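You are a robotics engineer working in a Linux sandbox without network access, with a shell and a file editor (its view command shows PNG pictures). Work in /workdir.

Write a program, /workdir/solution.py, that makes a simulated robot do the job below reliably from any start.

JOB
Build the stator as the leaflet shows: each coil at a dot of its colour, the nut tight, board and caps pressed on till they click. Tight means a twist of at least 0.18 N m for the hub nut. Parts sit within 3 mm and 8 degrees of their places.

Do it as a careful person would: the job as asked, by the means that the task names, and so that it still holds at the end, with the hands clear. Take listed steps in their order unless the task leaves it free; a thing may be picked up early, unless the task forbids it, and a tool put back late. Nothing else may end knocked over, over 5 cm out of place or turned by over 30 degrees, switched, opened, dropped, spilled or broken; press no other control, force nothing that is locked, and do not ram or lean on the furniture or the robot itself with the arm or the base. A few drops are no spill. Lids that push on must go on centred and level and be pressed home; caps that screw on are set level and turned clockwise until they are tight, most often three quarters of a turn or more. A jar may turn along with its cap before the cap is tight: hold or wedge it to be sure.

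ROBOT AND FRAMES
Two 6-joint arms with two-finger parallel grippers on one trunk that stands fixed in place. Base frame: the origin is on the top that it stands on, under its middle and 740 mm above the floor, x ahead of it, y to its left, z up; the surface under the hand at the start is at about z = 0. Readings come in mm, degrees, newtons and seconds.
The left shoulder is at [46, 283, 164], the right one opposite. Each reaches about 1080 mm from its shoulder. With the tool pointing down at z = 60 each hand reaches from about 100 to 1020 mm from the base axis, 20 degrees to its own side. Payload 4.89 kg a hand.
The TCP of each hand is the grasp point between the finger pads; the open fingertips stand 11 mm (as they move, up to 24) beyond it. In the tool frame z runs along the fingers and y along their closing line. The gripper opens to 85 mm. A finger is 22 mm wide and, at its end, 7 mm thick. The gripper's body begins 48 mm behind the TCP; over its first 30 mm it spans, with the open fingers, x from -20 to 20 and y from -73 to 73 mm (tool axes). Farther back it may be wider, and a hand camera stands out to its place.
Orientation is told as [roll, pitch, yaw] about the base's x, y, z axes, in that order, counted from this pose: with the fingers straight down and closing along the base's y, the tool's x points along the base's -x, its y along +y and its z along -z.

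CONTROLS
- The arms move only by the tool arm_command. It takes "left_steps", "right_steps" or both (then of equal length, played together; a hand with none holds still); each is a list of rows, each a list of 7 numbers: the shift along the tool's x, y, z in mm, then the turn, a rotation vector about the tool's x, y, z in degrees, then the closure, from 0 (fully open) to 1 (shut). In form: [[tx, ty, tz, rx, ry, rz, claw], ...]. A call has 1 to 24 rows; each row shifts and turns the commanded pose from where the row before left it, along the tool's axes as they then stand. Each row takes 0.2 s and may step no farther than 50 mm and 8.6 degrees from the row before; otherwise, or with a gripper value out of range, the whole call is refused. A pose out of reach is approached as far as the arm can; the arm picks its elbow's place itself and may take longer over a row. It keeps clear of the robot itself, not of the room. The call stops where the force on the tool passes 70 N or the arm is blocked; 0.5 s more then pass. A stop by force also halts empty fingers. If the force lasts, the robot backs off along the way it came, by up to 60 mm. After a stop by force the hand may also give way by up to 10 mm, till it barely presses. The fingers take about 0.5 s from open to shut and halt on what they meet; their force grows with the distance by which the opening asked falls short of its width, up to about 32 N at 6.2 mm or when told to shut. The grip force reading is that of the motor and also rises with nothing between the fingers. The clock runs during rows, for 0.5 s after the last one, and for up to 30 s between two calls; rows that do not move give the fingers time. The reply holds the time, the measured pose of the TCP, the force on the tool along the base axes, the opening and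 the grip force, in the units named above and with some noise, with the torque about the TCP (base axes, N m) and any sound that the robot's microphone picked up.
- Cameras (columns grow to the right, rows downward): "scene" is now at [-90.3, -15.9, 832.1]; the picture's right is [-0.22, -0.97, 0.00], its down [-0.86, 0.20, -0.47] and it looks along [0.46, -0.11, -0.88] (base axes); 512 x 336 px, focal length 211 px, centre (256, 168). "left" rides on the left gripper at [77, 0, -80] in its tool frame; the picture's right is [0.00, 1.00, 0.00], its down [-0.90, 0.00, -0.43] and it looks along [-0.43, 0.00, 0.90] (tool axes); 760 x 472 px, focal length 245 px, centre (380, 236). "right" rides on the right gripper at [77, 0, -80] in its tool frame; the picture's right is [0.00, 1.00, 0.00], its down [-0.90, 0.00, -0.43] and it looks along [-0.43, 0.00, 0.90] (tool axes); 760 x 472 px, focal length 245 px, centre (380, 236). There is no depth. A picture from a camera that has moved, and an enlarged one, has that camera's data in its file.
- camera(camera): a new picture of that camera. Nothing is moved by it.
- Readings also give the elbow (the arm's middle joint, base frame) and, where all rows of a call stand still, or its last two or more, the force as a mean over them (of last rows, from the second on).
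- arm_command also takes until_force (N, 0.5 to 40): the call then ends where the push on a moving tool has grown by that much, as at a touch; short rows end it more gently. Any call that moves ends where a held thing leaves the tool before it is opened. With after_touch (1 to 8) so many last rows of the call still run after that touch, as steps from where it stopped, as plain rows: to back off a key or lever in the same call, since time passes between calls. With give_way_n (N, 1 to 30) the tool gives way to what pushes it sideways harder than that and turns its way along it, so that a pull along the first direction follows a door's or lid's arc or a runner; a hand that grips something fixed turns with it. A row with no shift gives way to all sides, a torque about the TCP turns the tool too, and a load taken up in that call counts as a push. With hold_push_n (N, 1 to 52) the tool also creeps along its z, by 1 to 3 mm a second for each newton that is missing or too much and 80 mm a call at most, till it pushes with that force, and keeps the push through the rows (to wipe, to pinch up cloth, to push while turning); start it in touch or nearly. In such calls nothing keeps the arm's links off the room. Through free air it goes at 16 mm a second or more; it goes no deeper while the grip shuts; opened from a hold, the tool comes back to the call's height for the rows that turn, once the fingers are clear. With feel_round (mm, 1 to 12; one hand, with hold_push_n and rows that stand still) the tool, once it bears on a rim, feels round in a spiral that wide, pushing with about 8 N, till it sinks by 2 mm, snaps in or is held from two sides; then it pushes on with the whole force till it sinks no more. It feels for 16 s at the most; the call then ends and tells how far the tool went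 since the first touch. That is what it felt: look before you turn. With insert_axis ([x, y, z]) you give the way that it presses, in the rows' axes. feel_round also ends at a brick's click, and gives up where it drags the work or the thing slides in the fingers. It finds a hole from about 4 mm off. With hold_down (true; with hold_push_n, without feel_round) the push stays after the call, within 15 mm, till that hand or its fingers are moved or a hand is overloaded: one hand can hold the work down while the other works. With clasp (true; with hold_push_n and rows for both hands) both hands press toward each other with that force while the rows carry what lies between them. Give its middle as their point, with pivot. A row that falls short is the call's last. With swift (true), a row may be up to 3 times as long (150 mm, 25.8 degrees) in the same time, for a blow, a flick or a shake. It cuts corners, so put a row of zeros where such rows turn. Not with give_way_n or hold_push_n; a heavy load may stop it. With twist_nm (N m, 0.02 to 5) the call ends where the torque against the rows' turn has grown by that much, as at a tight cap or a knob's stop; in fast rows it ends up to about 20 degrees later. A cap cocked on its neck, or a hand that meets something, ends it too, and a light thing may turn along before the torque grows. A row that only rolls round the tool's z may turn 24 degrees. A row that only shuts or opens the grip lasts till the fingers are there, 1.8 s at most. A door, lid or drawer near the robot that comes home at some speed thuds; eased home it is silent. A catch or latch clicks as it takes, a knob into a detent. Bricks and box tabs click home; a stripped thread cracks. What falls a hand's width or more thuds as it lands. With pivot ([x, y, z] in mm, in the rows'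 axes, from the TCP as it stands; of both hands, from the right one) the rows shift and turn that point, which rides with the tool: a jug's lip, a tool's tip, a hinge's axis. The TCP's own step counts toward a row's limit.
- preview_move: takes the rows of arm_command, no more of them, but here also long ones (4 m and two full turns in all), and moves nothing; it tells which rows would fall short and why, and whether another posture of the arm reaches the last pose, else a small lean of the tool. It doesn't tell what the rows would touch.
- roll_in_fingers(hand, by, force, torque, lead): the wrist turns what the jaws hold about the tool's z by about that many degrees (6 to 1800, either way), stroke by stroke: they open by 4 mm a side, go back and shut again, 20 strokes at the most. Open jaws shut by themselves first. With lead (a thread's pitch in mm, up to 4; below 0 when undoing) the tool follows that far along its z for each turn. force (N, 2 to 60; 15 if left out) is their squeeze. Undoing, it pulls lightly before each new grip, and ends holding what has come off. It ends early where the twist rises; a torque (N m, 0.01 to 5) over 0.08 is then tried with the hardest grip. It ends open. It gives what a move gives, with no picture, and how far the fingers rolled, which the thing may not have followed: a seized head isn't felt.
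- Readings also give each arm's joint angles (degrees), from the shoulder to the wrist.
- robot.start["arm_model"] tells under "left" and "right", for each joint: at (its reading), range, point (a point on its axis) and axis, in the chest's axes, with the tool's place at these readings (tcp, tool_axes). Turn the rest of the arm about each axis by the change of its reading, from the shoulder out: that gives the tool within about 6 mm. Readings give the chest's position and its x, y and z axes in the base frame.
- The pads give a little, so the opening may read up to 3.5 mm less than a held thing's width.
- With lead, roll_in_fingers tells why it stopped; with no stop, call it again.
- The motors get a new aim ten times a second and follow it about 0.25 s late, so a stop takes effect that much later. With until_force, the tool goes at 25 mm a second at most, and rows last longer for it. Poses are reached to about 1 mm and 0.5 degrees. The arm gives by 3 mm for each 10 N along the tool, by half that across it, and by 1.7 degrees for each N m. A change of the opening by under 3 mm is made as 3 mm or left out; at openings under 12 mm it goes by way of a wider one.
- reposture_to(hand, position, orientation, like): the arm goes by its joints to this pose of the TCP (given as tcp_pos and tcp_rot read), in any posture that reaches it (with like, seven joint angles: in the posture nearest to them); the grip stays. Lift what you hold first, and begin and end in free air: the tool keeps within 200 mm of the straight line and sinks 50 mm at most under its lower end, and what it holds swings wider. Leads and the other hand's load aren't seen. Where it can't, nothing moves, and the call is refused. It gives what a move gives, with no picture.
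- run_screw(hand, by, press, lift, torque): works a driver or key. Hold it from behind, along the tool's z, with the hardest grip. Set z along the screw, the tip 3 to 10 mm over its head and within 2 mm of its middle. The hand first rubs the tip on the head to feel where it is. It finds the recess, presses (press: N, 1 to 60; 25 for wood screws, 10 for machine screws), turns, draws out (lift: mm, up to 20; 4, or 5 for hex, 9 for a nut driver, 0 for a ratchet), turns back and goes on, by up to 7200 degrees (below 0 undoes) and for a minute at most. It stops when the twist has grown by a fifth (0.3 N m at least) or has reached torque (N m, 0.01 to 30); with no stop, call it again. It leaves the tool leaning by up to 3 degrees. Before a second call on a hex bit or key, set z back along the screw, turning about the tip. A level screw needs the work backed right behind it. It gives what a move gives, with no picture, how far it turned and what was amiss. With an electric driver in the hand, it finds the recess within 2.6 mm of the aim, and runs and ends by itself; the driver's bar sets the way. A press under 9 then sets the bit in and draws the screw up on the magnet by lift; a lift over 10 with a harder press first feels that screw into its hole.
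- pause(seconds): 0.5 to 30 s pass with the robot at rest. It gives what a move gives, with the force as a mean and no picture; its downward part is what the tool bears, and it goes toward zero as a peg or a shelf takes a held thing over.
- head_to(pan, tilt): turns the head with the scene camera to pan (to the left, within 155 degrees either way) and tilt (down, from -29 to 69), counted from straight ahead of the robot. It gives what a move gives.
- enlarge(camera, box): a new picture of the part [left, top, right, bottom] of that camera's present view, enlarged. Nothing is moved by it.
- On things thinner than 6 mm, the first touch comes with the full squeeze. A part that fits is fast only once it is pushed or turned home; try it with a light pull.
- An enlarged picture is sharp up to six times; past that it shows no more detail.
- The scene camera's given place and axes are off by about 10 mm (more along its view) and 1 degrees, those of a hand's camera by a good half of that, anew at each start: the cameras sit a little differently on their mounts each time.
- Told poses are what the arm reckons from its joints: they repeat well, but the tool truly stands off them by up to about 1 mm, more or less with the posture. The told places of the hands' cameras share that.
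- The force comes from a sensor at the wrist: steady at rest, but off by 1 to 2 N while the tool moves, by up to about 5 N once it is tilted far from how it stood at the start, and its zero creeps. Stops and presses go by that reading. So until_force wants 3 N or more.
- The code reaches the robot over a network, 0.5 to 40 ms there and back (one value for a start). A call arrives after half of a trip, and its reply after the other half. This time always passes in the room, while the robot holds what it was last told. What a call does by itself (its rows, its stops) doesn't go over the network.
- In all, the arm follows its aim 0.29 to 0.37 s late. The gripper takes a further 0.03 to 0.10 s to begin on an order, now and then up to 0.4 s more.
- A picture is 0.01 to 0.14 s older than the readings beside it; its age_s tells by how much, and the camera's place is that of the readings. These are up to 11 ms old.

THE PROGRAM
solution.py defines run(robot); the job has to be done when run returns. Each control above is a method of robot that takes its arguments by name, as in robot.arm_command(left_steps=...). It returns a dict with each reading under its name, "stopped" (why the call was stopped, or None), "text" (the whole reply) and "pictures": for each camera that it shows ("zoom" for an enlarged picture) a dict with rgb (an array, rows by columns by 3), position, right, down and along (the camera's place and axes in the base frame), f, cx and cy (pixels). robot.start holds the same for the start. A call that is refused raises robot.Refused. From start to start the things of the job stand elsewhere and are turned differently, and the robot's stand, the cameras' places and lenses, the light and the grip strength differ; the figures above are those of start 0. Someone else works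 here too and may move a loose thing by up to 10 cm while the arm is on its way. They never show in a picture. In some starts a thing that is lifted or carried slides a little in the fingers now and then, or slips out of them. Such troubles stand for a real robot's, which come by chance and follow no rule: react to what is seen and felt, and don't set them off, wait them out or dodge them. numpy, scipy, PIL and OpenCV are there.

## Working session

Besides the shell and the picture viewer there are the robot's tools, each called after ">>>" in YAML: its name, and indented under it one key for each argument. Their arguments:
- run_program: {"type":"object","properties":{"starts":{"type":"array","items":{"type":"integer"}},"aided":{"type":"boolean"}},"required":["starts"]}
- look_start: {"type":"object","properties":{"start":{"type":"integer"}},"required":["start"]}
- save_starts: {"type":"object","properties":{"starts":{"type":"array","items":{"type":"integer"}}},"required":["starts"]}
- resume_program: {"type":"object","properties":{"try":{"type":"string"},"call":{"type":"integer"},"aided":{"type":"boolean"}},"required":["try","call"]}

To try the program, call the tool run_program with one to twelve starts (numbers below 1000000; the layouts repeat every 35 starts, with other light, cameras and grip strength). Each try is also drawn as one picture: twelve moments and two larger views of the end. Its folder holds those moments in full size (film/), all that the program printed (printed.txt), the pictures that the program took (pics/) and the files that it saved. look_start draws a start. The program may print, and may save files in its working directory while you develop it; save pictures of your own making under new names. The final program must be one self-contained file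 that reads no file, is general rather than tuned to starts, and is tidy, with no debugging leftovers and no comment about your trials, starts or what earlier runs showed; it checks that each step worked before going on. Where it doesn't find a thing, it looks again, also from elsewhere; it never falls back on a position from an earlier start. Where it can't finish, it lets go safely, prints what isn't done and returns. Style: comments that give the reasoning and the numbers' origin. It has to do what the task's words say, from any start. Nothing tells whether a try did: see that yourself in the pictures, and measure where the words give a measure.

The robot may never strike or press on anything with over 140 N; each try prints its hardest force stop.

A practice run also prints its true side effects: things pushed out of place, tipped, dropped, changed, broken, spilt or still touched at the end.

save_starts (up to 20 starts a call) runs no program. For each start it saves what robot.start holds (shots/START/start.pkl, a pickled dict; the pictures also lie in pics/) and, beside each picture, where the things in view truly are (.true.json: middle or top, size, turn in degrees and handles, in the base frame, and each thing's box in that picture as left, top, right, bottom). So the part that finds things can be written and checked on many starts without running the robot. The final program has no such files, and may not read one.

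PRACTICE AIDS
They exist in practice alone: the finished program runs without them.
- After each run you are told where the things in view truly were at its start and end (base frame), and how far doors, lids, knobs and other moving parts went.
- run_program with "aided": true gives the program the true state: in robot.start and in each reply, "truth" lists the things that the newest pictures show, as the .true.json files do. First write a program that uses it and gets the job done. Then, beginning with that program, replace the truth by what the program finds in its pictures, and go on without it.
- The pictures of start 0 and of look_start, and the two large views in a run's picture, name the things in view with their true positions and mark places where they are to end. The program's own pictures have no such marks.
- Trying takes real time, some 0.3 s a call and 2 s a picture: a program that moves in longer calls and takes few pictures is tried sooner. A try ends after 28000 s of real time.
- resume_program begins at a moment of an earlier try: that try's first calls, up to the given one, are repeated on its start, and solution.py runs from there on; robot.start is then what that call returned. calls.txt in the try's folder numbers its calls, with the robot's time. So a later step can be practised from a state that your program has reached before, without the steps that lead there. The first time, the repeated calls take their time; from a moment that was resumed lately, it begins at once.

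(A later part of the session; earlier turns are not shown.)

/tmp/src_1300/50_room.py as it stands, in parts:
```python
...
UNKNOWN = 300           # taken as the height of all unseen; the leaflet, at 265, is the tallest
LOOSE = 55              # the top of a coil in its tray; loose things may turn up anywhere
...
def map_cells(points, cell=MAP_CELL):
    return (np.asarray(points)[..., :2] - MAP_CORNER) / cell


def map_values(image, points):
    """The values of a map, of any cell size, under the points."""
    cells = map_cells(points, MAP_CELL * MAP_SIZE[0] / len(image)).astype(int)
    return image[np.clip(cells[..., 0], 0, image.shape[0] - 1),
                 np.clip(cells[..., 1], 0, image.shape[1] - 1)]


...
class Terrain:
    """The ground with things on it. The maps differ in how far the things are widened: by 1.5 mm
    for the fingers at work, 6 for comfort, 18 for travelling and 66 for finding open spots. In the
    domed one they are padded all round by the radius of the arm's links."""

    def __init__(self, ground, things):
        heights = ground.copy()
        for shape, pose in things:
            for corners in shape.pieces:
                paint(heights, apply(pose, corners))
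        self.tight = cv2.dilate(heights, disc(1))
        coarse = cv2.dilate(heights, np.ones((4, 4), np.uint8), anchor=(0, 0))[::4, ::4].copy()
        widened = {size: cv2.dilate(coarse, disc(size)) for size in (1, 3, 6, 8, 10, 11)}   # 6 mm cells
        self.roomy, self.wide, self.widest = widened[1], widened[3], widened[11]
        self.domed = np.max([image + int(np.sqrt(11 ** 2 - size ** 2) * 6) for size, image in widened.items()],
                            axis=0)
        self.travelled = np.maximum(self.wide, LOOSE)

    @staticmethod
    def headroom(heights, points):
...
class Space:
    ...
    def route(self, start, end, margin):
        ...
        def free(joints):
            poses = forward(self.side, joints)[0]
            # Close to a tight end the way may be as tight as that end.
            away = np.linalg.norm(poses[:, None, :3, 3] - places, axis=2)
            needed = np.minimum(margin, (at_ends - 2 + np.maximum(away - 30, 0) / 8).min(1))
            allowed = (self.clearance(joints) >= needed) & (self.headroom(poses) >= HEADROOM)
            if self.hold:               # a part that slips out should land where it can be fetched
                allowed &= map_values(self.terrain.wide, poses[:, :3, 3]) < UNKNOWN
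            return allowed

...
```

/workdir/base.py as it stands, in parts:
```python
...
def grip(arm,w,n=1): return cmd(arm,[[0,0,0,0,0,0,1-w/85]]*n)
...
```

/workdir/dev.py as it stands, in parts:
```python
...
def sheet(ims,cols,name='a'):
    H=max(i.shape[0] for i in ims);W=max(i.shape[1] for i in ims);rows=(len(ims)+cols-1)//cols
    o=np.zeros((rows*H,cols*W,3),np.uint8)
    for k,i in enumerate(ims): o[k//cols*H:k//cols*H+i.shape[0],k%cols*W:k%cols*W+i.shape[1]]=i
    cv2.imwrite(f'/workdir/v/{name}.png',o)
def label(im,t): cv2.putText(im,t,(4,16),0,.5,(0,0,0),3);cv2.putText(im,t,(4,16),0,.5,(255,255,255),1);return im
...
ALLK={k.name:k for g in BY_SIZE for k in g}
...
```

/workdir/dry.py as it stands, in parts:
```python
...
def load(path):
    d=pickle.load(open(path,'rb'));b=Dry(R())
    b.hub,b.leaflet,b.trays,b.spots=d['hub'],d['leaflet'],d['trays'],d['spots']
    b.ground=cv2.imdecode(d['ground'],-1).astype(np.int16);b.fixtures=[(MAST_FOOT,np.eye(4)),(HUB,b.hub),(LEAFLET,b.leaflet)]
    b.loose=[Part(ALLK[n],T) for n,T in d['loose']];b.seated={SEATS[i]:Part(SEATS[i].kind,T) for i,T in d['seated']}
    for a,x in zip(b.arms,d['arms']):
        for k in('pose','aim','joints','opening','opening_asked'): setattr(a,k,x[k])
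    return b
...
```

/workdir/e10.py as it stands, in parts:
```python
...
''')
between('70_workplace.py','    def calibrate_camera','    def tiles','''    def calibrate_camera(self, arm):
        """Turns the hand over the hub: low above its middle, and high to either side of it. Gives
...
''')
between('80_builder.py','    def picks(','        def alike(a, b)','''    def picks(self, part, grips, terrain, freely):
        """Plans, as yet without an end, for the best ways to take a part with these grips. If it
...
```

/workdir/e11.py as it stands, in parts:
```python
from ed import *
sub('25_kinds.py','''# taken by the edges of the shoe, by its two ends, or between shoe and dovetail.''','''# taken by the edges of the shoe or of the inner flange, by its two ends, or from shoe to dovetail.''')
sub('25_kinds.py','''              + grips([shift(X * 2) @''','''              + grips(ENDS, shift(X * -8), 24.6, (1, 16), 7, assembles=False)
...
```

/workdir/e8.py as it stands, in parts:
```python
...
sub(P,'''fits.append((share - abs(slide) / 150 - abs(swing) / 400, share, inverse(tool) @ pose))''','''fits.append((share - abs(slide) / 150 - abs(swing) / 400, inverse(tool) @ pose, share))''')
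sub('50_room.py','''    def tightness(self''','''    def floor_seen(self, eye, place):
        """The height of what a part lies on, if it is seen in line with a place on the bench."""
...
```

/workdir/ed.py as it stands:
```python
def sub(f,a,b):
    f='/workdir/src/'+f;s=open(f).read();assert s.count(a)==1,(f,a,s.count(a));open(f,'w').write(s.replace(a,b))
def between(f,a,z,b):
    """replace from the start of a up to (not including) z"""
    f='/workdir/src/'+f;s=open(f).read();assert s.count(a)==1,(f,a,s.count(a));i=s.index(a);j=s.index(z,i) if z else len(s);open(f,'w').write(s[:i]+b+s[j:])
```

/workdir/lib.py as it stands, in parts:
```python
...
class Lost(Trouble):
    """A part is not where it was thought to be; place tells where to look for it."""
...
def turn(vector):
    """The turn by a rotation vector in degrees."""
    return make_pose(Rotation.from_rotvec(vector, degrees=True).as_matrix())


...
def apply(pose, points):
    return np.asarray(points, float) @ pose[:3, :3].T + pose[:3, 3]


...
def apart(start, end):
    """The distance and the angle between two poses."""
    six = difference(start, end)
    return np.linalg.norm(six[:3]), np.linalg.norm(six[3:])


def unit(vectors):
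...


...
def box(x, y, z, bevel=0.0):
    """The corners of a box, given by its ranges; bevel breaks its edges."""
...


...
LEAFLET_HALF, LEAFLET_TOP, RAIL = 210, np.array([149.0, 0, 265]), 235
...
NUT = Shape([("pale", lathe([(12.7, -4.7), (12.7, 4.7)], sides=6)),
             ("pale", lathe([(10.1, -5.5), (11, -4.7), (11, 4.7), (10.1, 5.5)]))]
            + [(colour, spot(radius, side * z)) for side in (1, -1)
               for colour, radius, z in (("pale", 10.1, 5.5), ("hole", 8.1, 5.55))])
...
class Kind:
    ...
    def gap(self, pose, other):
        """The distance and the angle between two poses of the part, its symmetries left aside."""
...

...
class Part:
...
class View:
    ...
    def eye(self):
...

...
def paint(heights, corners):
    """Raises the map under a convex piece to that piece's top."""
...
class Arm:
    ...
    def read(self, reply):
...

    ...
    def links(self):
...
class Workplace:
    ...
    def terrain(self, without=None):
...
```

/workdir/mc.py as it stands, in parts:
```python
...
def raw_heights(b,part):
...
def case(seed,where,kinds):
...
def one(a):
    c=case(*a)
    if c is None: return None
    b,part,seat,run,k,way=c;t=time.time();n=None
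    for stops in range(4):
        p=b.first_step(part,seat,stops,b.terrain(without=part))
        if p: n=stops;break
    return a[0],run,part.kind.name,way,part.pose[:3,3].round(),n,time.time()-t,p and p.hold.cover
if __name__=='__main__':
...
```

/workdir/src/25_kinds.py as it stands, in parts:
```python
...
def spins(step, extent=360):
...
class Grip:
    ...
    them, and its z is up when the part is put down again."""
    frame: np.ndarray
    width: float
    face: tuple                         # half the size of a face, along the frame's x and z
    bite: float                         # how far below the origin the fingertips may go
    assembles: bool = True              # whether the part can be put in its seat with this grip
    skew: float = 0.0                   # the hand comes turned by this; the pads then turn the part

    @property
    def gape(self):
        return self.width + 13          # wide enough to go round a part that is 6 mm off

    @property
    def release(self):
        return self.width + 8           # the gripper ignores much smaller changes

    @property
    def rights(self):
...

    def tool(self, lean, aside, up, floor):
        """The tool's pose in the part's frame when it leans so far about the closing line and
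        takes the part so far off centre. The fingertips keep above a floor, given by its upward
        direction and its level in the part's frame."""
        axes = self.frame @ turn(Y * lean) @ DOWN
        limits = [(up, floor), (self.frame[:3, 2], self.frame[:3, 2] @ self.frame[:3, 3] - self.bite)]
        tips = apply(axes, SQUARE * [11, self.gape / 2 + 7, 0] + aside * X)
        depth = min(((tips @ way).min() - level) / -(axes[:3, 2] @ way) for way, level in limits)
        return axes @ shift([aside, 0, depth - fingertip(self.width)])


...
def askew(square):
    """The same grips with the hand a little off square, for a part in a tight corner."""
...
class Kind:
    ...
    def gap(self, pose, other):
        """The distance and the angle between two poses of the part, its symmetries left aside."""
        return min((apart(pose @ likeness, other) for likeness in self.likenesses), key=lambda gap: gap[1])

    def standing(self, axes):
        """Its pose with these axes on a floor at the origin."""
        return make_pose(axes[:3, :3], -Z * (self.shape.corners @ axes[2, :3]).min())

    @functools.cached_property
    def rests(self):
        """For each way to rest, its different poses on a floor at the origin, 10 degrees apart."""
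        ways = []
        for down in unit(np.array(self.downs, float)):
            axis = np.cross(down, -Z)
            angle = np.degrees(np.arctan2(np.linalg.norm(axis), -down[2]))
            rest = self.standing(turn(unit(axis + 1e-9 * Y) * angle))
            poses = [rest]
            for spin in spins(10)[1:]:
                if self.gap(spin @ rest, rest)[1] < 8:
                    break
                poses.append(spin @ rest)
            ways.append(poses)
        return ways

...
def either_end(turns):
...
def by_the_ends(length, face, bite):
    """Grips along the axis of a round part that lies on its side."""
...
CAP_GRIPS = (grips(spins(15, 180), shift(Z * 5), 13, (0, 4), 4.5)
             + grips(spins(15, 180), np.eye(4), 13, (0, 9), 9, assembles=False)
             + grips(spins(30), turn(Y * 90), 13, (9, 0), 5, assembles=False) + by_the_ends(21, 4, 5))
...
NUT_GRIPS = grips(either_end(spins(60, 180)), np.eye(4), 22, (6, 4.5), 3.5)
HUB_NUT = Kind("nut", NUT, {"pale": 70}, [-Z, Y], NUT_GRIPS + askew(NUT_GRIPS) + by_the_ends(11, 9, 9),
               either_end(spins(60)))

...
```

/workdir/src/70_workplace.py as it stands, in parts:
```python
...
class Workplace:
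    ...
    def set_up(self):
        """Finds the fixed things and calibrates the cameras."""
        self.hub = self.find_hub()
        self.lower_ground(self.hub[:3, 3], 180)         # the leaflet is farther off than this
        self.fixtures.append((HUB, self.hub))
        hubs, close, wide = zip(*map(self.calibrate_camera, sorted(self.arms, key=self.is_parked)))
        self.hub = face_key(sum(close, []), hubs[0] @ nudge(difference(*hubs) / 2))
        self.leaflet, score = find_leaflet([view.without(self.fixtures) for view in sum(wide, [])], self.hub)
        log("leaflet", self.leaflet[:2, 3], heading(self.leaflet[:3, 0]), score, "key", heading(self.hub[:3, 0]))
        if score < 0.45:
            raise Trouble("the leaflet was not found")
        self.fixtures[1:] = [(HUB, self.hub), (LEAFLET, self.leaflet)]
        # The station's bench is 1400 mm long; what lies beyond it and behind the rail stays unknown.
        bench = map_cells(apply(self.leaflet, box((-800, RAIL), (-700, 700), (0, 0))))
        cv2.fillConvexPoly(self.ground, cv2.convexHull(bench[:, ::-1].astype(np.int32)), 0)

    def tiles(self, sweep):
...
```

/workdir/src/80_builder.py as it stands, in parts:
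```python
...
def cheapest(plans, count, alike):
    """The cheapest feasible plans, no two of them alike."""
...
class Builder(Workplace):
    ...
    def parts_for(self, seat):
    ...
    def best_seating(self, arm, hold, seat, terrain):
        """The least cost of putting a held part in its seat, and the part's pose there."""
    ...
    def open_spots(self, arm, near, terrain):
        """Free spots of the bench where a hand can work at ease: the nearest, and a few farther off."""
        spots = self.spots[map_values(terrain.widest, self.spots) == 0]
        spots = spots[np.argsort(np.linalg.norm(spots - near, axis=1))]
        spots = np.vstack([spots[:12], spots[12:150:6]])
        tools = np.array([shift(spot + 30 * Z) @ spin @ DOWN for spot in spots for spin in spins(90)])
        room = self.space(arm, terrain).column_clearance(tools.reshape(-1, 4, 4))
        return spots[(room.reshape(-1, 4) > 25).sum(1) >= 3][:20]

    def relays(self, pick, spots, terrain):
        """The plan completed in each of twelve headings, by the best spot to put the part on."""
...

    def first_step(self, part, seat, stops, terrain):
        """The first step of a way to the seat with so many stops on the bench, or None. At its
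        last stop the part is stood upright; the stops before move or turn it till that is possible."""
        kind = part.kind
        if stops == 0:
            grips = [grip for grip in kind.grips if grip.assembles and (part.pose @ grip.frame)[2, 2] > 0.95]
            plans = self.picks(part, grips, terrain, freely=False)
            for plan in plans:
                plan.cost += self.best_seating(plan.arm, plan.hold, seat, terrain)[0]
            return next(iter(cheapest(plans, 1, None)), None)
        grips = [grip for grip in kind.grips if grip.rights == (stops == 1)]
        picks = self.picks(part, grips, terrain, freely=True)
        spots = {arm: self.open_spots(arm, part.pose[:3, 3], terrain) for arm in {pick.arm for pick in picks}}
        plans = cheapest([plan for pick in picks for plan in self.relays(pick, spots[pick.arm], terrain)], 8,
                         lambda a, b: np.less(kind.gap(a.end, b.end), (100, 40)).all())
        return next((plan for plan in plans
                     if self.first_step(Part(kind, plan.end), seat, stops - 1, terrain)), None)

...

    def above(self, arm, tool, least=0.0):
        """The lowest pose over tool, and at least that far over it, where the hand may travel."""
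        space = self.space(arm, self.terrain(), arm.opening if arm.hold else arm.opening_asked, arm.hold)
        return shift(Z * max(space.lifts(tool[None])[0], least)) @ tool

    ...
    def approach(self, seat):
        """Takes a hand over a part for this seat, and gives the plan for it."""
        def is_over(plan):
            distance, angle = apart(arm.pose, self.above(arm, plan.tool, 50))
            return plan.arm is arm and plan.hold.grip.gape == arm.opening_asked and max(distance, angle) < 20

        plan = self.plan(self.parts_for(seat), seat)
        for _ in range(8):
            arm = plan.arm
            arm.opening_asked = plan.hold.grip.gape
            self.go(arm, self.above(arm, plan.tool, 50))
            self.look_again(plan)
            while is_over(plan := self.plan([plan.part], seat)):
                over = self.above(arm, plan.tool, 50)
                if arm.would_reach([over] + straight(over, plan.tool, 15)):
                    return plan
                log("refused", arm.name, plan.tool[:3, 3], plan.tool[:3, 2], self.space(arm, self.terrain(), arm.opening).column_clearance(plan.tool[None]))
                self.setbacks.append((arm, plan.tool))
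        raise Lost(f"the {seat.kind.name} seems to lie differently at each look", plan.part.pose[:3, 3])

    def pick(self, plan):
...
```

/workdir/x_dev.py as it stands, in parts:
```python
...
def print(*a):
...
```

View /workdir/v/a.png

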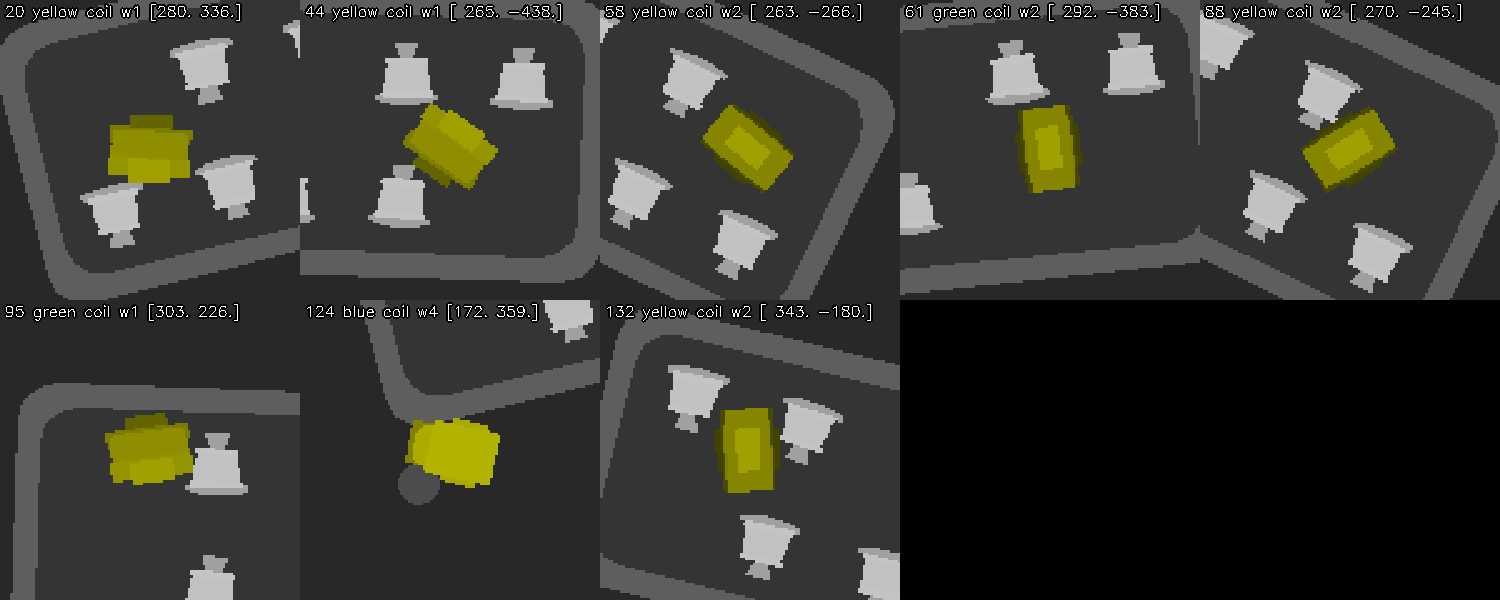

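```bash
cd /workdir; cat > e12.py <<'E'
from ed import *
between('80_builder.py','    def first_step(','    def above(','''    def moves(self, part, grips, terrain):
        """A few different plans that take a part to an open spot, the cheapest first."""
        picks = self.picks(part, grips, terrain, freely=True)
        spots = {arm: self.open_spots(arm, part.pose[:3, 3], terrain) for arm in {pick.arm for pick in picks}}
        return cheapest([plan for pick in picks for plan in self.relays(pick, spots[pick.arm], terrain)], 8,
                        lambda a, b: np.less(part.kind.gap(a.end, b.end), (100, 40)).all())

    def first_step(self, part, seat, stops, terrain):
        """The first step of a way to the seat with so many stops on the bench, or None. At its
        last stop the part is stood upright; the stops before move or turn it till that is possible."""
        kind = part.kind
        if stops == 0:
            grips = [grip for grip in kind.grips if grip.assembles and (part.pose @ grip.frame)[2, 2] > 0.95]
            plans = self.picks(part, grips, terrain, freely=False)
            for plan in plans:
                plan.cost += self.best_seating(plan.arm, plan.hold, seat, terrain)[0]
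            return next(iter(cheapest(plans, 1, None)), None)
        plans = self.moves(part, [grip for grip in kind.grips if grip.rights == (stops == 1)], terrain)
        return next((plan for plan in plans
                     if self.first_step(Part(kind, plan.end), seat, stops - 1, terrain)), None)

    def plan(self, parts, seat):
        """The first step of the shortest and easiest way to take one of these parts to the seat.
        Where there is none, it is to take a neighbour out of the way."""
        for stops in range(4):
            plans = [self.first_step(part, seat, stops, self.terrain(without=part)) for part in parts]
            if any(plans):
                return min(filter(None, plans), key=lambda plan: plan.cost)
        gaps = {other: min(apart(other.pose, part.pose)[0] for part in parts) - other.kind.shape.radius
                for other in self.loose if other.kind is not seat.kind}
        for other in sorted((other for other in gaps if gaps[other] < 60), key=gaps.get):
            plans = self.moves(other, [grip for grip in other.kind.grips if grip.rights], self.terrain(without=other))
            if plans:
                return plans[0]
        raise Lost(f"no hand can take the {seat.kind.name} to its seat", parts[0].pose[:3, 3])

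''')
sub('80_builder.py','''        plan = self.plan(self.parts_for(seat), seat)
        for _ in range(8):
            arm = plan.arm
''','''        plan = self.plan(self.parts_for(seat), seat)
        for _ in range(8):
            arm = plan.arm
            parts = [plan.part] if plan.part.kind is seat.kind else self.parts_for(seat)
''')
sub('80_builder.py','self.plan([plan.part], seat)):','self.plan(parts, seat)):')
s=open('mc.py').read()
s=s.replace("    return a[0],run,","""    if n is None:
        for m in range(1,4):
            try: p=b.plan([part],seat)
            except Trouble: p=None;break
            if p.part is part: n='cleared';break
            p.part.pose=p.end
    return a[0],run,""")
open('mc.py','w').write(s)
E
python e12.py; ./build.sh; export OMP_NUM_THREADS=1; python mc.py 150 near coil; python mc.py 120 foot coil;  python mc.py 120 any coil
```

```text
FAIL (95, '031_start66', 'green coil', 1, array([303., 226.,  18.]))
FAIL (124, '030_start67', 'blue coil', 4, array([172., 359.,  22.]))
[(('coil', 0, 0), 12), (('coil', 0, 1), 3), (('coil', 1, 'cleared'), 2), (('coil', 1, 1), 48), (('coil', 1, 2), 34), (('coil', 1, None), 1), (('coil', 2, 'cleared'), 4), (('coil', 2, 1), 33), (('coil', 2, 2), 4), (('coil', 3, 1), 4), (('coil', 4, 1), 4), (('coil', 4, None), 1)] time [0.19 0.98 1.62]
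FAIL (8, '031_start36', 'yellow coil', 4, array([268., -14.,  22.]))
FAIL (13, '030_start67', 'blue coil', 2, array([204., -15.,  54.]))
FAIL (15, '031_start57', 'blue coil', 1, array([415., -82.,  50.]))
[(('coil', 0, 0), 11), (('coil', 0, 1), 2), (('coil', 1, 1), 39), (('coil', 1, 2), 23), (('coil', 1, None), 1), (('coil', 2, 1), 26), (('coil', 2, 2), 9), (('coil', 2, None), 1), (('coil', 3, 1), 1), (('coil', 3, 2), 3), (('coil', 4, 1), 3), (('coil', 4, None), 1)] time [0.19 0.82 1.02]
FAIL (93, '031_start57', 'blue coil', 1, array([ 62., 561.,  14.]))
[(('coil', 0, 0), 13), (('coil', 1, 1), 45), (('coil', 1, 2), 17), (('coil', 1, None), 1), (('coil', 2, 1), 33), (('coil', 2, 2), 3), (('coil', 3, 1), 4), (('coil', 4, 1), 4)] time [0.16 0.66 1.21]
```

```bash
cd /workdir; export OMP_NUM_THREADS=1; python mc.py 160 way cap nut spacer board plate; python mc.py 120 foot cap nut spacer board
```

```text
FAIL (13, '030_start67', 'yellow cap', np.int64(2), array([153., 127.,  24.]))
FAIL (22, '031_start36', 'nut', np.int64(1), array([ 26., 317.,  11.]))
FAIL (23, '031_start56', 'blue cap', np.int64(1), array([ 426., -193.,   20.]))
FAIL (24, '031_start65', 'nut', np.int64(1), array([ 435., -128.,   11.]))
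FAIL (25, '030_start49', 'spacer', np.int64(1), array([-103.,  257.,   12.]))
FAIL (33, '030_start67', 'hall board', np.int64(1), array([  31., -159.,   10.]))
FAIL (35, '031_start60', 'nut', np.int64(1), array([ 475., -274.,   11.]))
FAIL (38, '031_start64', 'hall board', np.int64(1), array([387., 253.,  10.]))
FAIL (42, '031_start56', 'green cap', np.int64(1), array([ 452., -169.,    7.]))
FAIL (58, '030_start49', 'nut', np.int64(1), array([  6., 153.,  11.]))
FAIL (62, '031_start66', 'blue cap', np.int64(1), array([ 389., -282.,    7.]))
FAIL (63, '031_start66', 'hall board', np.int64(3), array([412.,  99.,  15.]))
FAIL (83, '031_start36', 'nut', np.int64(1), array([110.,  99.,  11.]))
FAIL (96, '030_start67', 'green cap', np.int64(2), array([53., 85., 11.]))
FAIL (109, '030_start49', 'hall board', np.int64(1), array([  93., -257.,   10.]))
FAIL (124, '030_start67', 'green cap', np.int64(2), array([ 44., 117.,  11.]))
FAIL (130, '031_start36', 'hall board', np.int64(1), array([  -7., -278.,   10.]))
FAIL (135, '031_start66', 'hall board', np.int64(3), array([307.,  33.,  15.]))
FAIL (138, '030_start54', 'blue cap', np.int64(2), array([ 361., -288.,   11.]))
FAIL (143, '031_start57', 'nut', np.int64(1), array([ 443., -235.,   11.]))
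FAIL (155, '031_start60', 'nut', np.int64(1), array([ 490., -261.,   11.]))
[(('board', 0, 0), 4), (('board', 1, None), 4), (('board', 2, 2), 3), (('board', 3, 2), 5), (('board', 3, None), 2), (('cap', 0, 0), 12), (('cap', 0, 1), 14), (('cap', 1, 1), 12), (('cap', 1, 2), 16), (('cap', 1, None), 3), (('cap', 2, 2), 24), (('cap', 2, None), 4), (('nut', 0, 0), 9), (('nut', 0, 1), 1), (('nut', 1, 'cleared'), 1), (('nut', 1, 2), 3), (('nut', 1, None), 7), (('plate', 0, 0), 18), (('spacer', 0, 0), 6), (('spacer', 0, 1), 2), (('spacer', 1, 1), 6), (('spacer', 1, 2), 3), (('spacer', 1, None), 1)] time [ 0.35  1.63 25.36]
FAIL (4, '031_start36', 'yellow cap', np.int64(2), array([ 263., -176.,   11.]))
FAIL (12, '030_start54', 'nut', np.int64(1), array([414., -78.,  24.]))
FAIL (19, '030_start49', 'hall board', np.int64(1), array([ 69., 113.,  29.]))
FAIL (24, '031_start65', 'nut', np.int64(1), array([448., -38.,  11.]))
FAIL (26, '030_start67', 'hall board', np.int64(2), array([103., -47.,  24.]))
FAIL (30, '031_start60', 'nut', np.int64(1), array([ 440., -161.,   24.]))
FAIL (33, '030_start67', 'hall board', np.int64(1), array([240., -16.,  23.]))
FAIL (34, '031_start56', 'spacer', np.int64(0), array([ 248., -234.,    6.]))
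FAIL (35, '031_start60', 'hall board', np.int64(3), array([ 230., -231.,   15.]))
FAIL (37, '031_start60', 'green cap', np.int64(1), array([ 368., -241.,    7.]))
FAIL (38, '031_start64', 'hall board', np.int64(1), array([417., 140.,  23.]))
FAIL (43, '030_start49', 'blue cap', np.int64(1), array([45., 90.,  7.]))
FAIL (48, '031_start60', 'hall board', np.int64(1), array([ 397., -219.,   23.]))
FAIL (57, '031_start56', 'green cap', np.int64(2), array([ 251., -241.,   11.]))
FAIL (59, '031_start36', 'blue cap', np.int64(2), array([ 66., -87.,  24.]))
FAIL (61, '031_start66', 'hall board', np.int64(3), array([ 364., -199.,   15.]))
FAIL (69, '031_start56', 'blue cap', np.int64(2), array([ 270., -191.,   24.]))
FAIL (70, '030_start54', 'hall board', np.int64(1), array([ 392., -234.,   10.]))
FAIL (73, '030_start67', 'hall board', np.int64(3), array([104., 140.,  15.]))
FAIL (77, '031_start56', 'green cap', np.int64(1), array([284., -50.,  20.]))
FAIL (79, '031_start60', 'yellow cap', np.int64(2), array([ 437., -167.,   24.]))
FAIL (82, '031_start36', 'yellow cap', np.int64(1), array([88., 46.,  7.]))
FAIL (88, '030_start49', 'nut', np.int64(1), array([ 87., 119.,  24.]))
FAIL (94, '031_start56', 'nut', np.int64(1), array([ 393., -244.,   11.]))
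FAIL (104, '031_start36', 'yellow cap', np.int64(1), array([ 221., -119.,   20.]))
FAIL (105, '031_start64', 'blue cap', np.int64(2), array([440.,  57.,  24.]))
FAIL (107, '031_start60', 'blue cap', np.int64(2), array([246., -45.,  11.]))
[(('board', 0, 1), 4), (('board', 1, None), 5), (('board', 2, 2), 3), (('board', 2, None), 1), (('board', 3, 2), 1), (('board', 3, None), 3), (('cap', 0, 0), 9), (('cap', 0, 1), 12), (('cap', 1, 1), 7), (('cap', 1, 2), 11), (('cap', 1, None), 5), (('cap', 2, 2), 20), (('cap', 2, None), 7), (('nut', 0, 0), 1), (('nut', 0, 1), 9), (('nut', 1, 2), 2), (('nut', 1, 3), 1), (('nut', 1, None), 5), (('spacer', 0, 1), 1), (('spacer', 0, None), 1), (('spacer', 1, 1), 6), (('spacer', 1, 2), 6)] time [ 0.6   1.76 15.18]
```

```bash
cd /workdir; grep -h -B3 -A3 'left the fingers' runs/03*/log.txt runs/027*/log.txt runs/025*/log.txt | grep -v trouble | cut -c1-170
```

```text
[439 1129s 1834r] look blue cap 0.95 [ 507.55 -280.95    6.51] [-0.01  2.72  0.91 -0.17 -0.02 -0.  ]
[446 1141s 1845r] grip right 12.40 [ 0.48  0.29  0.06 -0.01  0.12 -0.09] [0.7 0.3 0.6]
   [447] arm_command stopped=stopped in row 22 (right hand): the held thing left the tool; the commanded pose is now the measured one heard=thud
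!! the blue cap has left the fingers
[450 1151s 1858r] confirm 0.43 [ 0.24  2.11 -0.03  0.17  0.17 -0.42]
[452 1156s 1864r] confirm 0.28 [ 1.86  1.3  -0.07  0.17 -0.16  0.19]
--
[87 228s 411r] look yellow coil 0.72 [327.46 184.79  27.79] [ 0.11 -1.01 -0.12 -0.06  0.03  0.18]
[94 240s 422r] grip right 21.80 [-0.32  0.19 -0.82 -0.16 -0.15  0.28] [0.  0.2 0. ]
   [95] arm_command stopped=stopped in row 8 (right hand): the held thing left the tool; the commanded pose is now the measured one heard=None
!! the yellow coil has left the fingers
[98 248s 449r] search [('yellow coil', array([328., 196.,  28.]), np.float64(0.61)), ('green coil', array([331., 255.,  28.]), np.float64(0.45)), ('blue coil', array([254
[100 265s 464r] look yellow coil 0.68 [259.2  327.57  27.8 ] [ 0.08 -0.99 -0.09 -0.01 -0.02  0.09]
--
[169 427s 664r] look green coil 0.70 [ 208.12 -170.32   27.71] [-0.21 -0.   -0.16  0.01 -0.14 -0.63]
[176 439s 673r] grip left 21.80 [ 0.25  0.3  -0.3  -0.13 -0.27  0.15] [-0.3  0.2 -0.4]
   [177] arm_command stopped=stopped in row 5 (left hand): the held thing left the tool; the commanded pose is now the measured one heard=None
!! the green coil has left the fingers
[180 446s 686r] search [('green coil', array([ 206., -240.,   28.]), np.float64(0.46)), ('green coil', array([ 211., -168.,   28.]), np.float64(0.59)), ('blue coil', arra
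[182 454s 692r] look green coil 0.63 [ 205.97 -240.29   27.73] [-0.22  0.03 -0.13 -0.02 -0.02  0.69]
--
[242 576s 840r] look green coil 0.81 [333.31 323.99  27.86] [ 0.02  0.06 -0.03 -0.05  0.1   0.63]
[249 588s 851r] grip left 21.80 [-0.11 -0.5   0.55  0.11  0.42 -0.08] [0.  0.6 0. ]
   [250] arm_command stopped=stopped in row 14 (left hand): the held thing left the tool; the commanded pose is now the measured one heard=None
!! the green coil has left the fingers
[253 597s 870r] search [('green coil', array([323., 180.,  18.]), np.float64(0.46)), ('blue coil', array([254., 187.,  28.]), np.float64(0.53))]
!! no hand can take the green coil to its seat
--
[255 608s 886r] look blue coil 0.78 [178.16  42.51  27.87] [-0.22 -0.11  0.    0.04  0.02 -0.47]
[262 620s 902r] grip left 22.00 [-0.17 -0.3   0.16 -0.19 -0.19 -0.13] [-0.4  1.3 -0.6]
   [263] arm_command stopped=stopped in row 5 (left hand): the held thing left the tool; the commanded pose is now the measured one heard=None
!! the blue coil has left the fingers
[266 627s 915r] search [('blue coil', array([179.,  39.,  28.]), np.float64(0.42)), ('blue coil', array([186., 112.,  28.]), np.float64(0.51))]
[268 636s 926r] look blue coil 0.70 [179.47  39.82  27.92] [-0.04 -1.27  0.03  0.   -0.01 -0.3 ]
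--
[335 788s 1098r] look blue coil 0.70 [ 279.92 -479.01   27.73] [-0.03  0.01 -0.14 -0.09 -0.05  1.  ]
[342 801s 1109r] grip right 22.00 [-0.22 -0.06 -0.57 -0.09 -0.06 -0.  ] [ 0.  -0.5  0.3]
   [343] arm_command stopped=stopped in row 6 (right hand): the held thing left the tool; the commanded pose is now the measured one heard=None
!! the blue coil has left the fingers
[346 809s 1118r] search []
[349 820s 1128r] search []
--
[251 590s 915r] look blue coil 0.68 [233.17 195.21  27.68] [-0.12  0.19 -0.2  -0.    0.03 -0.69]
[257 601s 925r] grip left 22.10 [-0.45  0.33  0.27 -0.21 -0.02 -0.07] [0.8 0.1 0.9]
   [258] arm_command stopped=stopped in row 6 (left hand): the held thing left the tool; the commanded pose is now the measured one heard=None
!! the blue coil has left the fingers
[261 608s 939r] search [('blue coil', array([220., 270.,  28.]), np.float64(0.43))]
[264 620s 955r] search [('blue coil', array([220., 270.,  28.]), np.float64(0.43))]
--
[409 1040s 1433r] look blue coil 0.59 [ 99.3  211.28  14.19] [ 1.06  0.25 -0.89  0.08 -0.56  0.48]
[416 1053s 1445r] grip right 22.10 [ 0.18 -0.01  0.28 -0.01  0.23 -0.35] [ 0.2 -0.1 -0.2]
   [417] arm_command stopped=stopped in row 19 (right hand): the held thing left the tool; the commanded pose is now the measured one heard=thud
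!! the blue coil has left the fingers
[420 1064s 1464r] search []
[422 1073s 1482r] search []
--
[367 858s 972r] look nut 0.67 [ 493.83 -349.98    5.69] [-0.72  0.63  0.08 -0.01 -0.1   1.16]
[373 870s 982r] grip right 22.10 [ 0.02 -0.53 -0.51  0.49 -0.11  0.16] [-1.2 -0.4 -0.4]
   [374] arm_command stopped=stopped in row 5 (right hand): the held thing left the tool; the commanded pose is now the measured one heard=None
!! the nut has left the fingers
[377 877s 989r] search [('nut', array([ 493., -351.,    6.]), np.float64(0.62))]
[379 882s 993r] look nut 0.66 [ 492.41 -350.35    5.68] [-0.21  0.26  0.08 -0.01 -0.09 -0.13]
--
[465 1221s 1527r] look green cap 0.82 [ 477.64 -219.04    6.47] [-0.01  0.17  0.34 -0.12 -0.02 -0.  ]
[469 1230s 1533r] grip right 12.80 [-0.61 -0.39  0.84 -0.06  0.08 -0.06] [0.6 0.7 2.6]
   [470] arm_command stopped=stopped in row 23 (right hand): the held thing left the tool; the commanded pose is now the measured one heard=thud
!! the green cap has left the fingers
[473 1242s 1541r] search [('yellow cap', array([ 502., -171.,    6.]), np.float64(0.89)), ('green cap', array([ 458., -277.,    6.]), np.float64(0.8))]
[475 1247s 1545r] look green cap 0.85 [ 457.86 -277.25    6.52] [  -0.03    0.06   -0.65 -180.      0.      0.02]
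--
[189 468s 544r] look green coil 0.73 [290.43 201.18  27.83] [-0.76  0.17 -0.04 -0.05  0.13  0.23]
[195 481s 552r] grip left 21.80 [-0.15 -0.33 -0.48  0.35 -0.28 -0.  ] [1.3 0.  0.2]
   [196] arm_command stopped=stopped in row 7 (left hand): the held thing left the tool; the commanded pose is now the measured one heard=None
!! the green coil has left the fingers
[199 489s 568r] search [('green coil', array([292., 201.,  28.]), np.float64(0.61)), ('green coil', array([327., 261.,  28.]), np.float64(0.6)), ('blue coil', array([191.
[201 502s 578r] look green coil 0.73 [291.77 201.14  27.79] [ 0.08 -0.06 -0.08 -0.04  0.07  0.49]
--
[251 643s 769r] look blue coil 0.78 [191.15 179.46  27.82] [-0.36  0.07 -0.04  0.02  0.05 -0.18]
[256 654s 775r] grip left 21.80 [-0.35  0.23 -0.38 -0.22  0.09  0.12] [ 1.  -0.3  0. ]
   [257] arm_command stopped=stopped in row 8 (left hand): the held thing left the tool; the commanded pose is now the measured one heard=None
!! the blue coil has left the fingers
[260 662s 789r] search [('blue coil', array([191., 180.,  28.]), np.float64(0.53)), ('blue coil', array([227., 239.,  28.]), np.float64(0.54))]
[262 673s 798r] look blue coil 0.75 [191.93 179.72  27.84] [-0.59  0.24 -0.03 -0.09 -0.02 -0.19]
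--
[340 843s 985r] look terminal plate 0.84 [468.6  220.4    0.13] [ 0.41 -0.03  0.1  -0.    0.05  0.12]
[346 856s 995r] grip left 28.10 [ 0.11  0.27 -0.87 -0.03 -0.02  0.31] [ 0.8 -0.2 -0.3]
   [347] arm_command stopped=stopped in row 6 (left hand): the held thing left the tool; the commanded pose is now the measured one heard=None
!! the terminal plate has left the fingers
[350 864s 1008r] search [('terminal plate', array([467., 220.,   0.]), np.float64(0.84)), ('hall board', array([474., 328.,   0.]), np.float64(0.61))]
[352 874s 1015r] look terminal plate 0.84 [467.53 220.26   0.22] [ 0.01  0.11  0.19 -0.17  0.06 -0.25]
--
[439 1232s 1503r] look blue cap 0.92 [ 515.74 -168.3     6.54] [ 0.04  0.04 -0.15  0.1  -0.05  0.  ]
[445 1244s 1510r] grip right 12.90 [-0.76  0.29  0.15 -0.12  0.12  0.08] [ 1.3 -0.3 -4.7]
   [446] arm_command stopped=stopped in row 24 (right hand): the held thing left the tool; the commanded pose is now the measured one heard=None
!! the blue cap has left the fingers
[449 1256s 1520r] search [('green cap', array([ 445., -193.,    6.]), np.float64(0.85)), ('blue cap', array([ 502., -180.,   11.]), np.float64(0.86))]
[451 1261s 1523r] look blue cap 0.96 [ 502.33 -180.61   10.59] [ 0.3  -0.35  0.06 -0.07  0.02 -2.29]
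--
[496 1356s 1620r] grip right 12.90 [ 0.53 -0.27 -0.21  0.23  0.51 -0.03] [-0.6 -2.3  1.1]
[499 1365s 1630r] hold 0.52 [-0.    0.06  0.17] [ 0.   -0.01 -0.  ]
   [503] arm_command stopped=stopped in row 13 (right hand): the held thing left the tool; the commanded pose is now the measured one heard=None
!! the green cap has left the fingers
[506 1380s 1643r] search [('yellow cap', array([ 463., -341.,    7.]), np.float64(0.86)), ('green cap', array([ 493., -243.,    6.]), np.float64(0.83))]
[508 1386s 1648r] look green cap 0.96 [ 492.66 -243.82    6.52] [ -0.02  -0.48  -0.16 179.42  -0.01  -0.  ]
```

```bash
cd /workdir; cat > e13.py <<'E'
from ed import *
between('25_kinds.py','''    @property
    def rights(self):''','    def tool(self','')
sub('25_kinds.py','''    def standing(self, axes):''','''    def rights(self, grip):
        """Whether the part stands upright once it is put down from this grip."""
        return (self.likenesses @ grip.frame)[:, 2, 2].max() > 0.9

    def standing(self, axes):''')
sub('25_kinds.py','''grips(spins(15, 180), np.eye(4), 13, (0, 9), 9, assembles=False)''','''grips(either_end(spins(15, 180)), np.eye(4), 13, (0, 9), 9, assembles=False)''')
sub('25_kinds.py','''HUB_NUT = Kind("nut", NUT, {"pale": 70}, [-Z, Y], NUT_GRIPS + askew(NUT_GRIPS) + by_the_ends(11, 9, 9),
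               either_end(spins(60)))''','''NUT_GRIPS += (askew(NUT_GRIPS) + by_the_ends(11, 9, 9)
              + grips(either_end(spins(60, 180)), turn(Z * 30), 25.4, (0, 4.5), 3.5, assembles=False))
HUB_NUT = Kind("nut", NUT, {"pale": 70}, [-Z, Y], NUT_GRIPS, either_end(spins(60)))''')
sub('80_builder.py','grip.rights == (stops == 1)','kind.rights(grip) == (stops == 1)')
sub('80_builder.py','''            plans = self.moves(other, [grip for grip in other.kind.grips if grip.rights], self.terrain(without=other))
''','''            plans = self.moves(other, list(filter(other.kind.rights, other.kind.grips)), self.terrain(without=other))
''')
sub('50_room.py','''        self.travelled = np.maximum(self.wide, LOOSE)
''','''        self.travelled = np.maximum(self.wide, LOOSE)
        self.inland = 6 * cv2.distanceTransform(np.uint8(ground[::4, ::4] == 0), cv2.DIST_L2, 3)
''')
sub('50_room.py','''    domed one they are padded all round by the radius of the arm's links."""''','''    domed one they are padded all round by the radius of the arm's links. The inland one tells how
    far it is to the bench's edge."""''')
sub('50_room.py','''            if self.hold:               # a part that slips out should land where it can be fetched
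                allowed &= map_values(self.terrain.wide, poses[:, :3, 3]) < UNKNOWN
''','''            if self.hold:               # a part that slips out should not fall off the bench
                inland = map_values(self.terrain.inland, poses[:, :3, 3])
                allowed &= inland >= min(80 + 3 * margin, map_values(self.terrain.inland, places).min() - 12)
''')
sub('70_workplace.py','''        # The station's bench is 1400 mm long; what lies beyond it and behind the rail stays unknown.
        bench = map_cells(apply(self.leaflet, box((-800, RAIL), (-700, 700), (0, 0))))
        cv2.fillConvexPoly(self.ground, cv2.convexHull(bench[:, ::-1].astype(np.int32)), 0)
''','''        # The station's bench is 1400 mm long and ends up to 670 mm before the leaflet, with free
        # air before it. What lies beyond its ends and behind the rail stays unknown.
        for front, height in ((-800, LOOSE), (-670, 0)):
            outline = map_cells(apply(self.leaflet, box((front, RAIL), (-700, 700), (0, 0))))
            cv2.fillConvexPoly(self.ground, cv2.convexHull(outline[:, ::-1].astype(np.int32)), height)
''')
sub('80_builder.py','''        spots = self.spots[map_values(terrain.widest, self.spots) == 0]
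''','''        spots = self.spots[(map_values(terrain.widest, self.spots) == 0) & (map_values(terrain.inland, self.spots) > 150)]
''')
s=open('dry.py').read()
s=s.replace("b.fixtures=[","\n    for front, height in ((-800, LOOSE), (-670, 0)): cv2.fillConvexPoly(b.ground, cv2.convexHull(map_cells(apply(b.leaflet, box((front, RAIL), (-700, 700), (0, 0))))[:, ::-1].astype(np.int32)), height)\n    b.fixtures=[")
open('dry.py','w').write(s)
E
python e13.py; ./build.sh; export OMP_NUM_THREADS=1; python mc.py 160 way cap nut spacer | tail -12; python dry.py '030*' '031*'
```

```text
FAIL (128, '031_start36', 'green cap', np.int64(2), array([116., 125.,  11.]))
FAIL (130, '031_start36', 'blue cap', np.int64(1), array([48., 47.,  7.]))
FAIL (135, '031_start66', 'blue cap', np.int64(2), array([306.,   1.,  24.]))
FAIL (138, '030_start54', 'blue cap', np.int64(2), array([ 361., -288.,   11.]))
FAIL (139, '031_start66', 'blue cap', np.int64(2), array([ 385., -226.,   11.]))
FAIL (140, '030_start54', 'green cap', np.int64(2), array([ 485., -204.,   11.]))
FAIL (141, '031_start65', 'green cap', np.int64(2), array([498., -33.,  11.]))
FAIL (143, '031_start57', 'blue cap', np.int64(2), array([ 482., -117.,   11.]))
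FAIL (148, '031_start56', 'green cap', np.int64(1), array([ 384., -223.,   20.]))
FAIL (150, '030_start49', 'spacer', np.int64(1), array([105., 146.,  12.]))
FAIL (151, '031_start36', 'blue cap', np.int64(2), array([91., 85., 11.]))
[(('cap', 0, 0), 21), (('cap', 0, 1), 12), (('cap', 1, 1), 15), (('cap', 1, 2), 19), (('cap', 1, None), 4), (('cap', 2, 2), 3), (('cap', 2, 3), 2), (('cap', 2, None), 32), (('nut', 0, 0), 12), (('nut', 0, 1), 2), (('nut', 0, None), 1), (('nut', 1, 1), 8), (('nut', 1, 2), 5), (('spacer', 0, 0), 6), (('spacer', 1, 1), 12), (('spacer', 1, 2), 3), (('spacer', 1, None), 3)] time [ 0.52 17.59 31.95]
start0 8s {'rows': 1732, 'relay coil': 1, 'relay cap': 2} FAIL [] {}
start1 12s {'rows': 1950, 'relay board': 1, 'relay cap': 4} FAIL [] {}
start2 9s {'rows': 1779, 'relay coil': 1, 'relay cap': 2} FAIL [] {}
start49 11s {'rows': 1743, 'relay board': 1, 'relay cap': 4} FAIL [] {}
start54 13s {'rows': 2092, 'relay coil': 1, 'relay cap': 5} FAIL [] {}
start67 14s {'rows': 1837, 'relay spacer': 1, 'relay cap': 5} FAIL [] {}
start36 12s {'rows': 1954, 'relay board': 1, 'relay cap': 4} FAIL [] {}
start56 15s {'rows': 1997, 'relay coil': 1, 'relay cap': 5} FAIL [] {}
start57 14s {'rows': 1764, 'relay cap': 5} FAIL [] {}
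start58 12s {'rows': 1935, 'relay coil': 1, 'relay cap': 4} FAIL [] {}
start59 13s {'rows': 2012, 'relay cap': 5} FAIL [] {}
start60 11s {'rows': 2144, 'relay cap': 5} FAIL [] {}
start61 7s {'rows': 1894, 'relay coil': 1, 'relay cap': 1} FAIL ['green cap'] {'no hand can take the green cap to its seat': 1, 'the green cap was not found': 1}
start62 7s {'rows': 1671, 'relay cap': 3} FAIL [] {}
start63 14s {'rows': 2121, 'relay cap': 5} FAIL [] {}
start64 8s {'rows': 1972, 'relay cap': 3} FAIL [] {}
start65 8s {'rows': 1693, 'relay cap': 2} FAIL [] {}
start66 7s {'rows': 1680, 'relay cap': 2} FAIL [] {}
```

```bash
cd /workdir; cat > e14.py <<'E'
from ed import *
between('25_kinds.py','    def rights(self, grip)','    def standing','''    @functools.cached_property
    def grips_by_rest(self):
        """For each way to rest, the grips from which the part is put down that way."""
        downs = unit(np.array(self.downs, float))
        ways = [((self.likenesses @ grip.frame)[:, :3, 2] @ -downs.T).max(0).argmax() for grip in self.grips]
        return [[grip for grip, way in zip(self.grips, ways) if way == number] for number in range(len(downs))]

''')
sub('80_builder.py','''        plans = self.moves(part, [grip for grip in kind.grips if kind.rights(grip) == (stops == 1)], terrain)
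        return next((plan for plan in plans
                     if self.first_step(Part(kind, plan.end), seat, stops - 1, terrain)), None)
''','''        for grips in kind.grips_by_rest[:1] if stops == 1 else kind.grips_by_rest[1:]:
            for plan in self.moves(part, grips, terrain):
                if self.first_step(Part(kind, plan.end), seat, stops - 1, terrain):
                    return plan
        return None
''')
sub('80_builder.py','list(filter(other.kind.rights, other.kind.grips))','other.kind.grips_by_rest[0]')
E
python e14.py; ./build.sh; export OMP_NUM_THREADS=1; python -c "
from dev import *
for k in ALLK.values(): print(k.name,[len(g) for g in k.grips_by_rest])"; python mc.py 160 way cap nut spacer | tail -12; python mc.py 150 near coil; python dry.py '031_start61'
```

```text
terminal plate [24]
yellow coil [12, 8, 2, 2, 0]
green coil [12, 8, 2, 2, 0]
blue coil [12, 8, 2, 2, 0]
hall board [12, 0, 2, 0]
nut [48, 8]
spacer [48, 8]
yellow cap [48, 32, 24]
green cap [48, 32, 24]
blue cap [48, 32, 24]
FAIL (25, '030_start49', 'spacer', np.int64(1), array([-103.,  257.,   12.]))
FAIL (42, '031_start56', 'green cap', np.int64(1), array([ 452., -169.,    7.]))
FAIL (85, '031_start36', 'spacer', np.int64(1), array([-29.,  60.,  12.]))
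FAIL (91, '031_start36', 'nut', np.int64(0), array([113.,  25.,  19.]))
FAIL (123, '031_start56', 'green cap', np.int64(1), array([ 453., -189.,    7.]))
FAIL (130, '031_start36', 'blue cap', np.int64(1), array([48., 47.,  7.]))
FAIL (148, '031_start56', 'green cap', np.int64(1), array([ 384., -223.,   20.]))
FAIL (150, '030_start49', 'spacer', np.int64(1), array([105., 146.,  12.]))
[(('cap', 0, 0), 21), (('cap', 0, 1), 12), (('cap', 1, 1), 15), (('cap', 1, 2), 19), (('cap', 1, None), 4), (('cap', 2, 2), 31), (('cap', 2, 3), 6), (('nut', 0, 0), 12), (('nut', 0, 1), 2), (('nut', 0, None), 1), (('nut', 1, 1), 8), (('nut', 1, 2), 5), (('spacer', 0, 0), 6), (('spacer', 1, 1), 12), (('spacer', 1, 2), 3), (('spacer', 1, None), 3)] time [0.52 1.63 4.42]
FAIL (95, '031_start66', 'green coil', 1, array([303., 226.,  18.]))
FAIL (124, '030_start67', 'blue coil', 4, array([172., 359.,  22.]))
[(('coil', 0, 0), 12), (('coil', 0, 1), 3), (('coil', 1, 'cleared'), 2), (('coil', 1, 1), 48), (('coil', 1, 2), 34), (('coil', 1, None), 1), (('coil', 2, 'cleared'), 4), (('coil', 2, 1), 33), (('coil', 2, 2), 4), (('coil', 3, 1), 4), (('coil', 4, 1), 4), (('coil', 4, None), 1)] time [0.19 0.98 1.71]
start61 9s {'rows': 1894, 'relay coil': 1, 'relay cap': 1} FAIL ['green cap'] {'no hand can take the green cap to its seat': 1, 'the green cap was not found': 1}
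```

```bash
cd /workdir; cat > t29.py <<'E'
from mc import *
def show(b,part,t=''):
    h=raw_heights(b,part);h2=h.copy()
    for c in part.kind.shape.pieces: paint(h2,apply(part.pose,c))
    c=map_cells(part.pose[:3,3]).astype(int);w=np.s_[c[0]-80:c[0]+80,c[1]-80:c[1]+80]
    im=cv2.cvtColor(np.clip(h2[w]*3+40,0,255).astype(np.uint8),cv2.COLOR_GRAY2BGR);im[(h2!=h)[w],0]=0
    return label(cv2.resize(im[::-1,::-1],None,fx=2,fy=2,interpolation=0),f'{t} {part.kind.name} {part.pose[:2,3].round()}')
if __name__=='__main__':
    b=load('runs/031_start61/states/0.pkl');p=[p for p in b.loose if p.kind.name=='green cap'][0];print(p.pose)
    ims=[show(b,p)]
    for s in (25,42,85,91,123,130,148,150):
        b,part,*_=case(s,'way',['cap','nut','spacer']);ims.append(show(b,part,s))
    sheet(ims,5)
E
python t29.py
```

```text
[[  -0.      0.89    0.46  454.3 ]
 [   0.      0.46   -0.89 -194.35]
 [  -1.      0.     -0.      6.49]
 [   0.      0.      0.      1.  ]]
```

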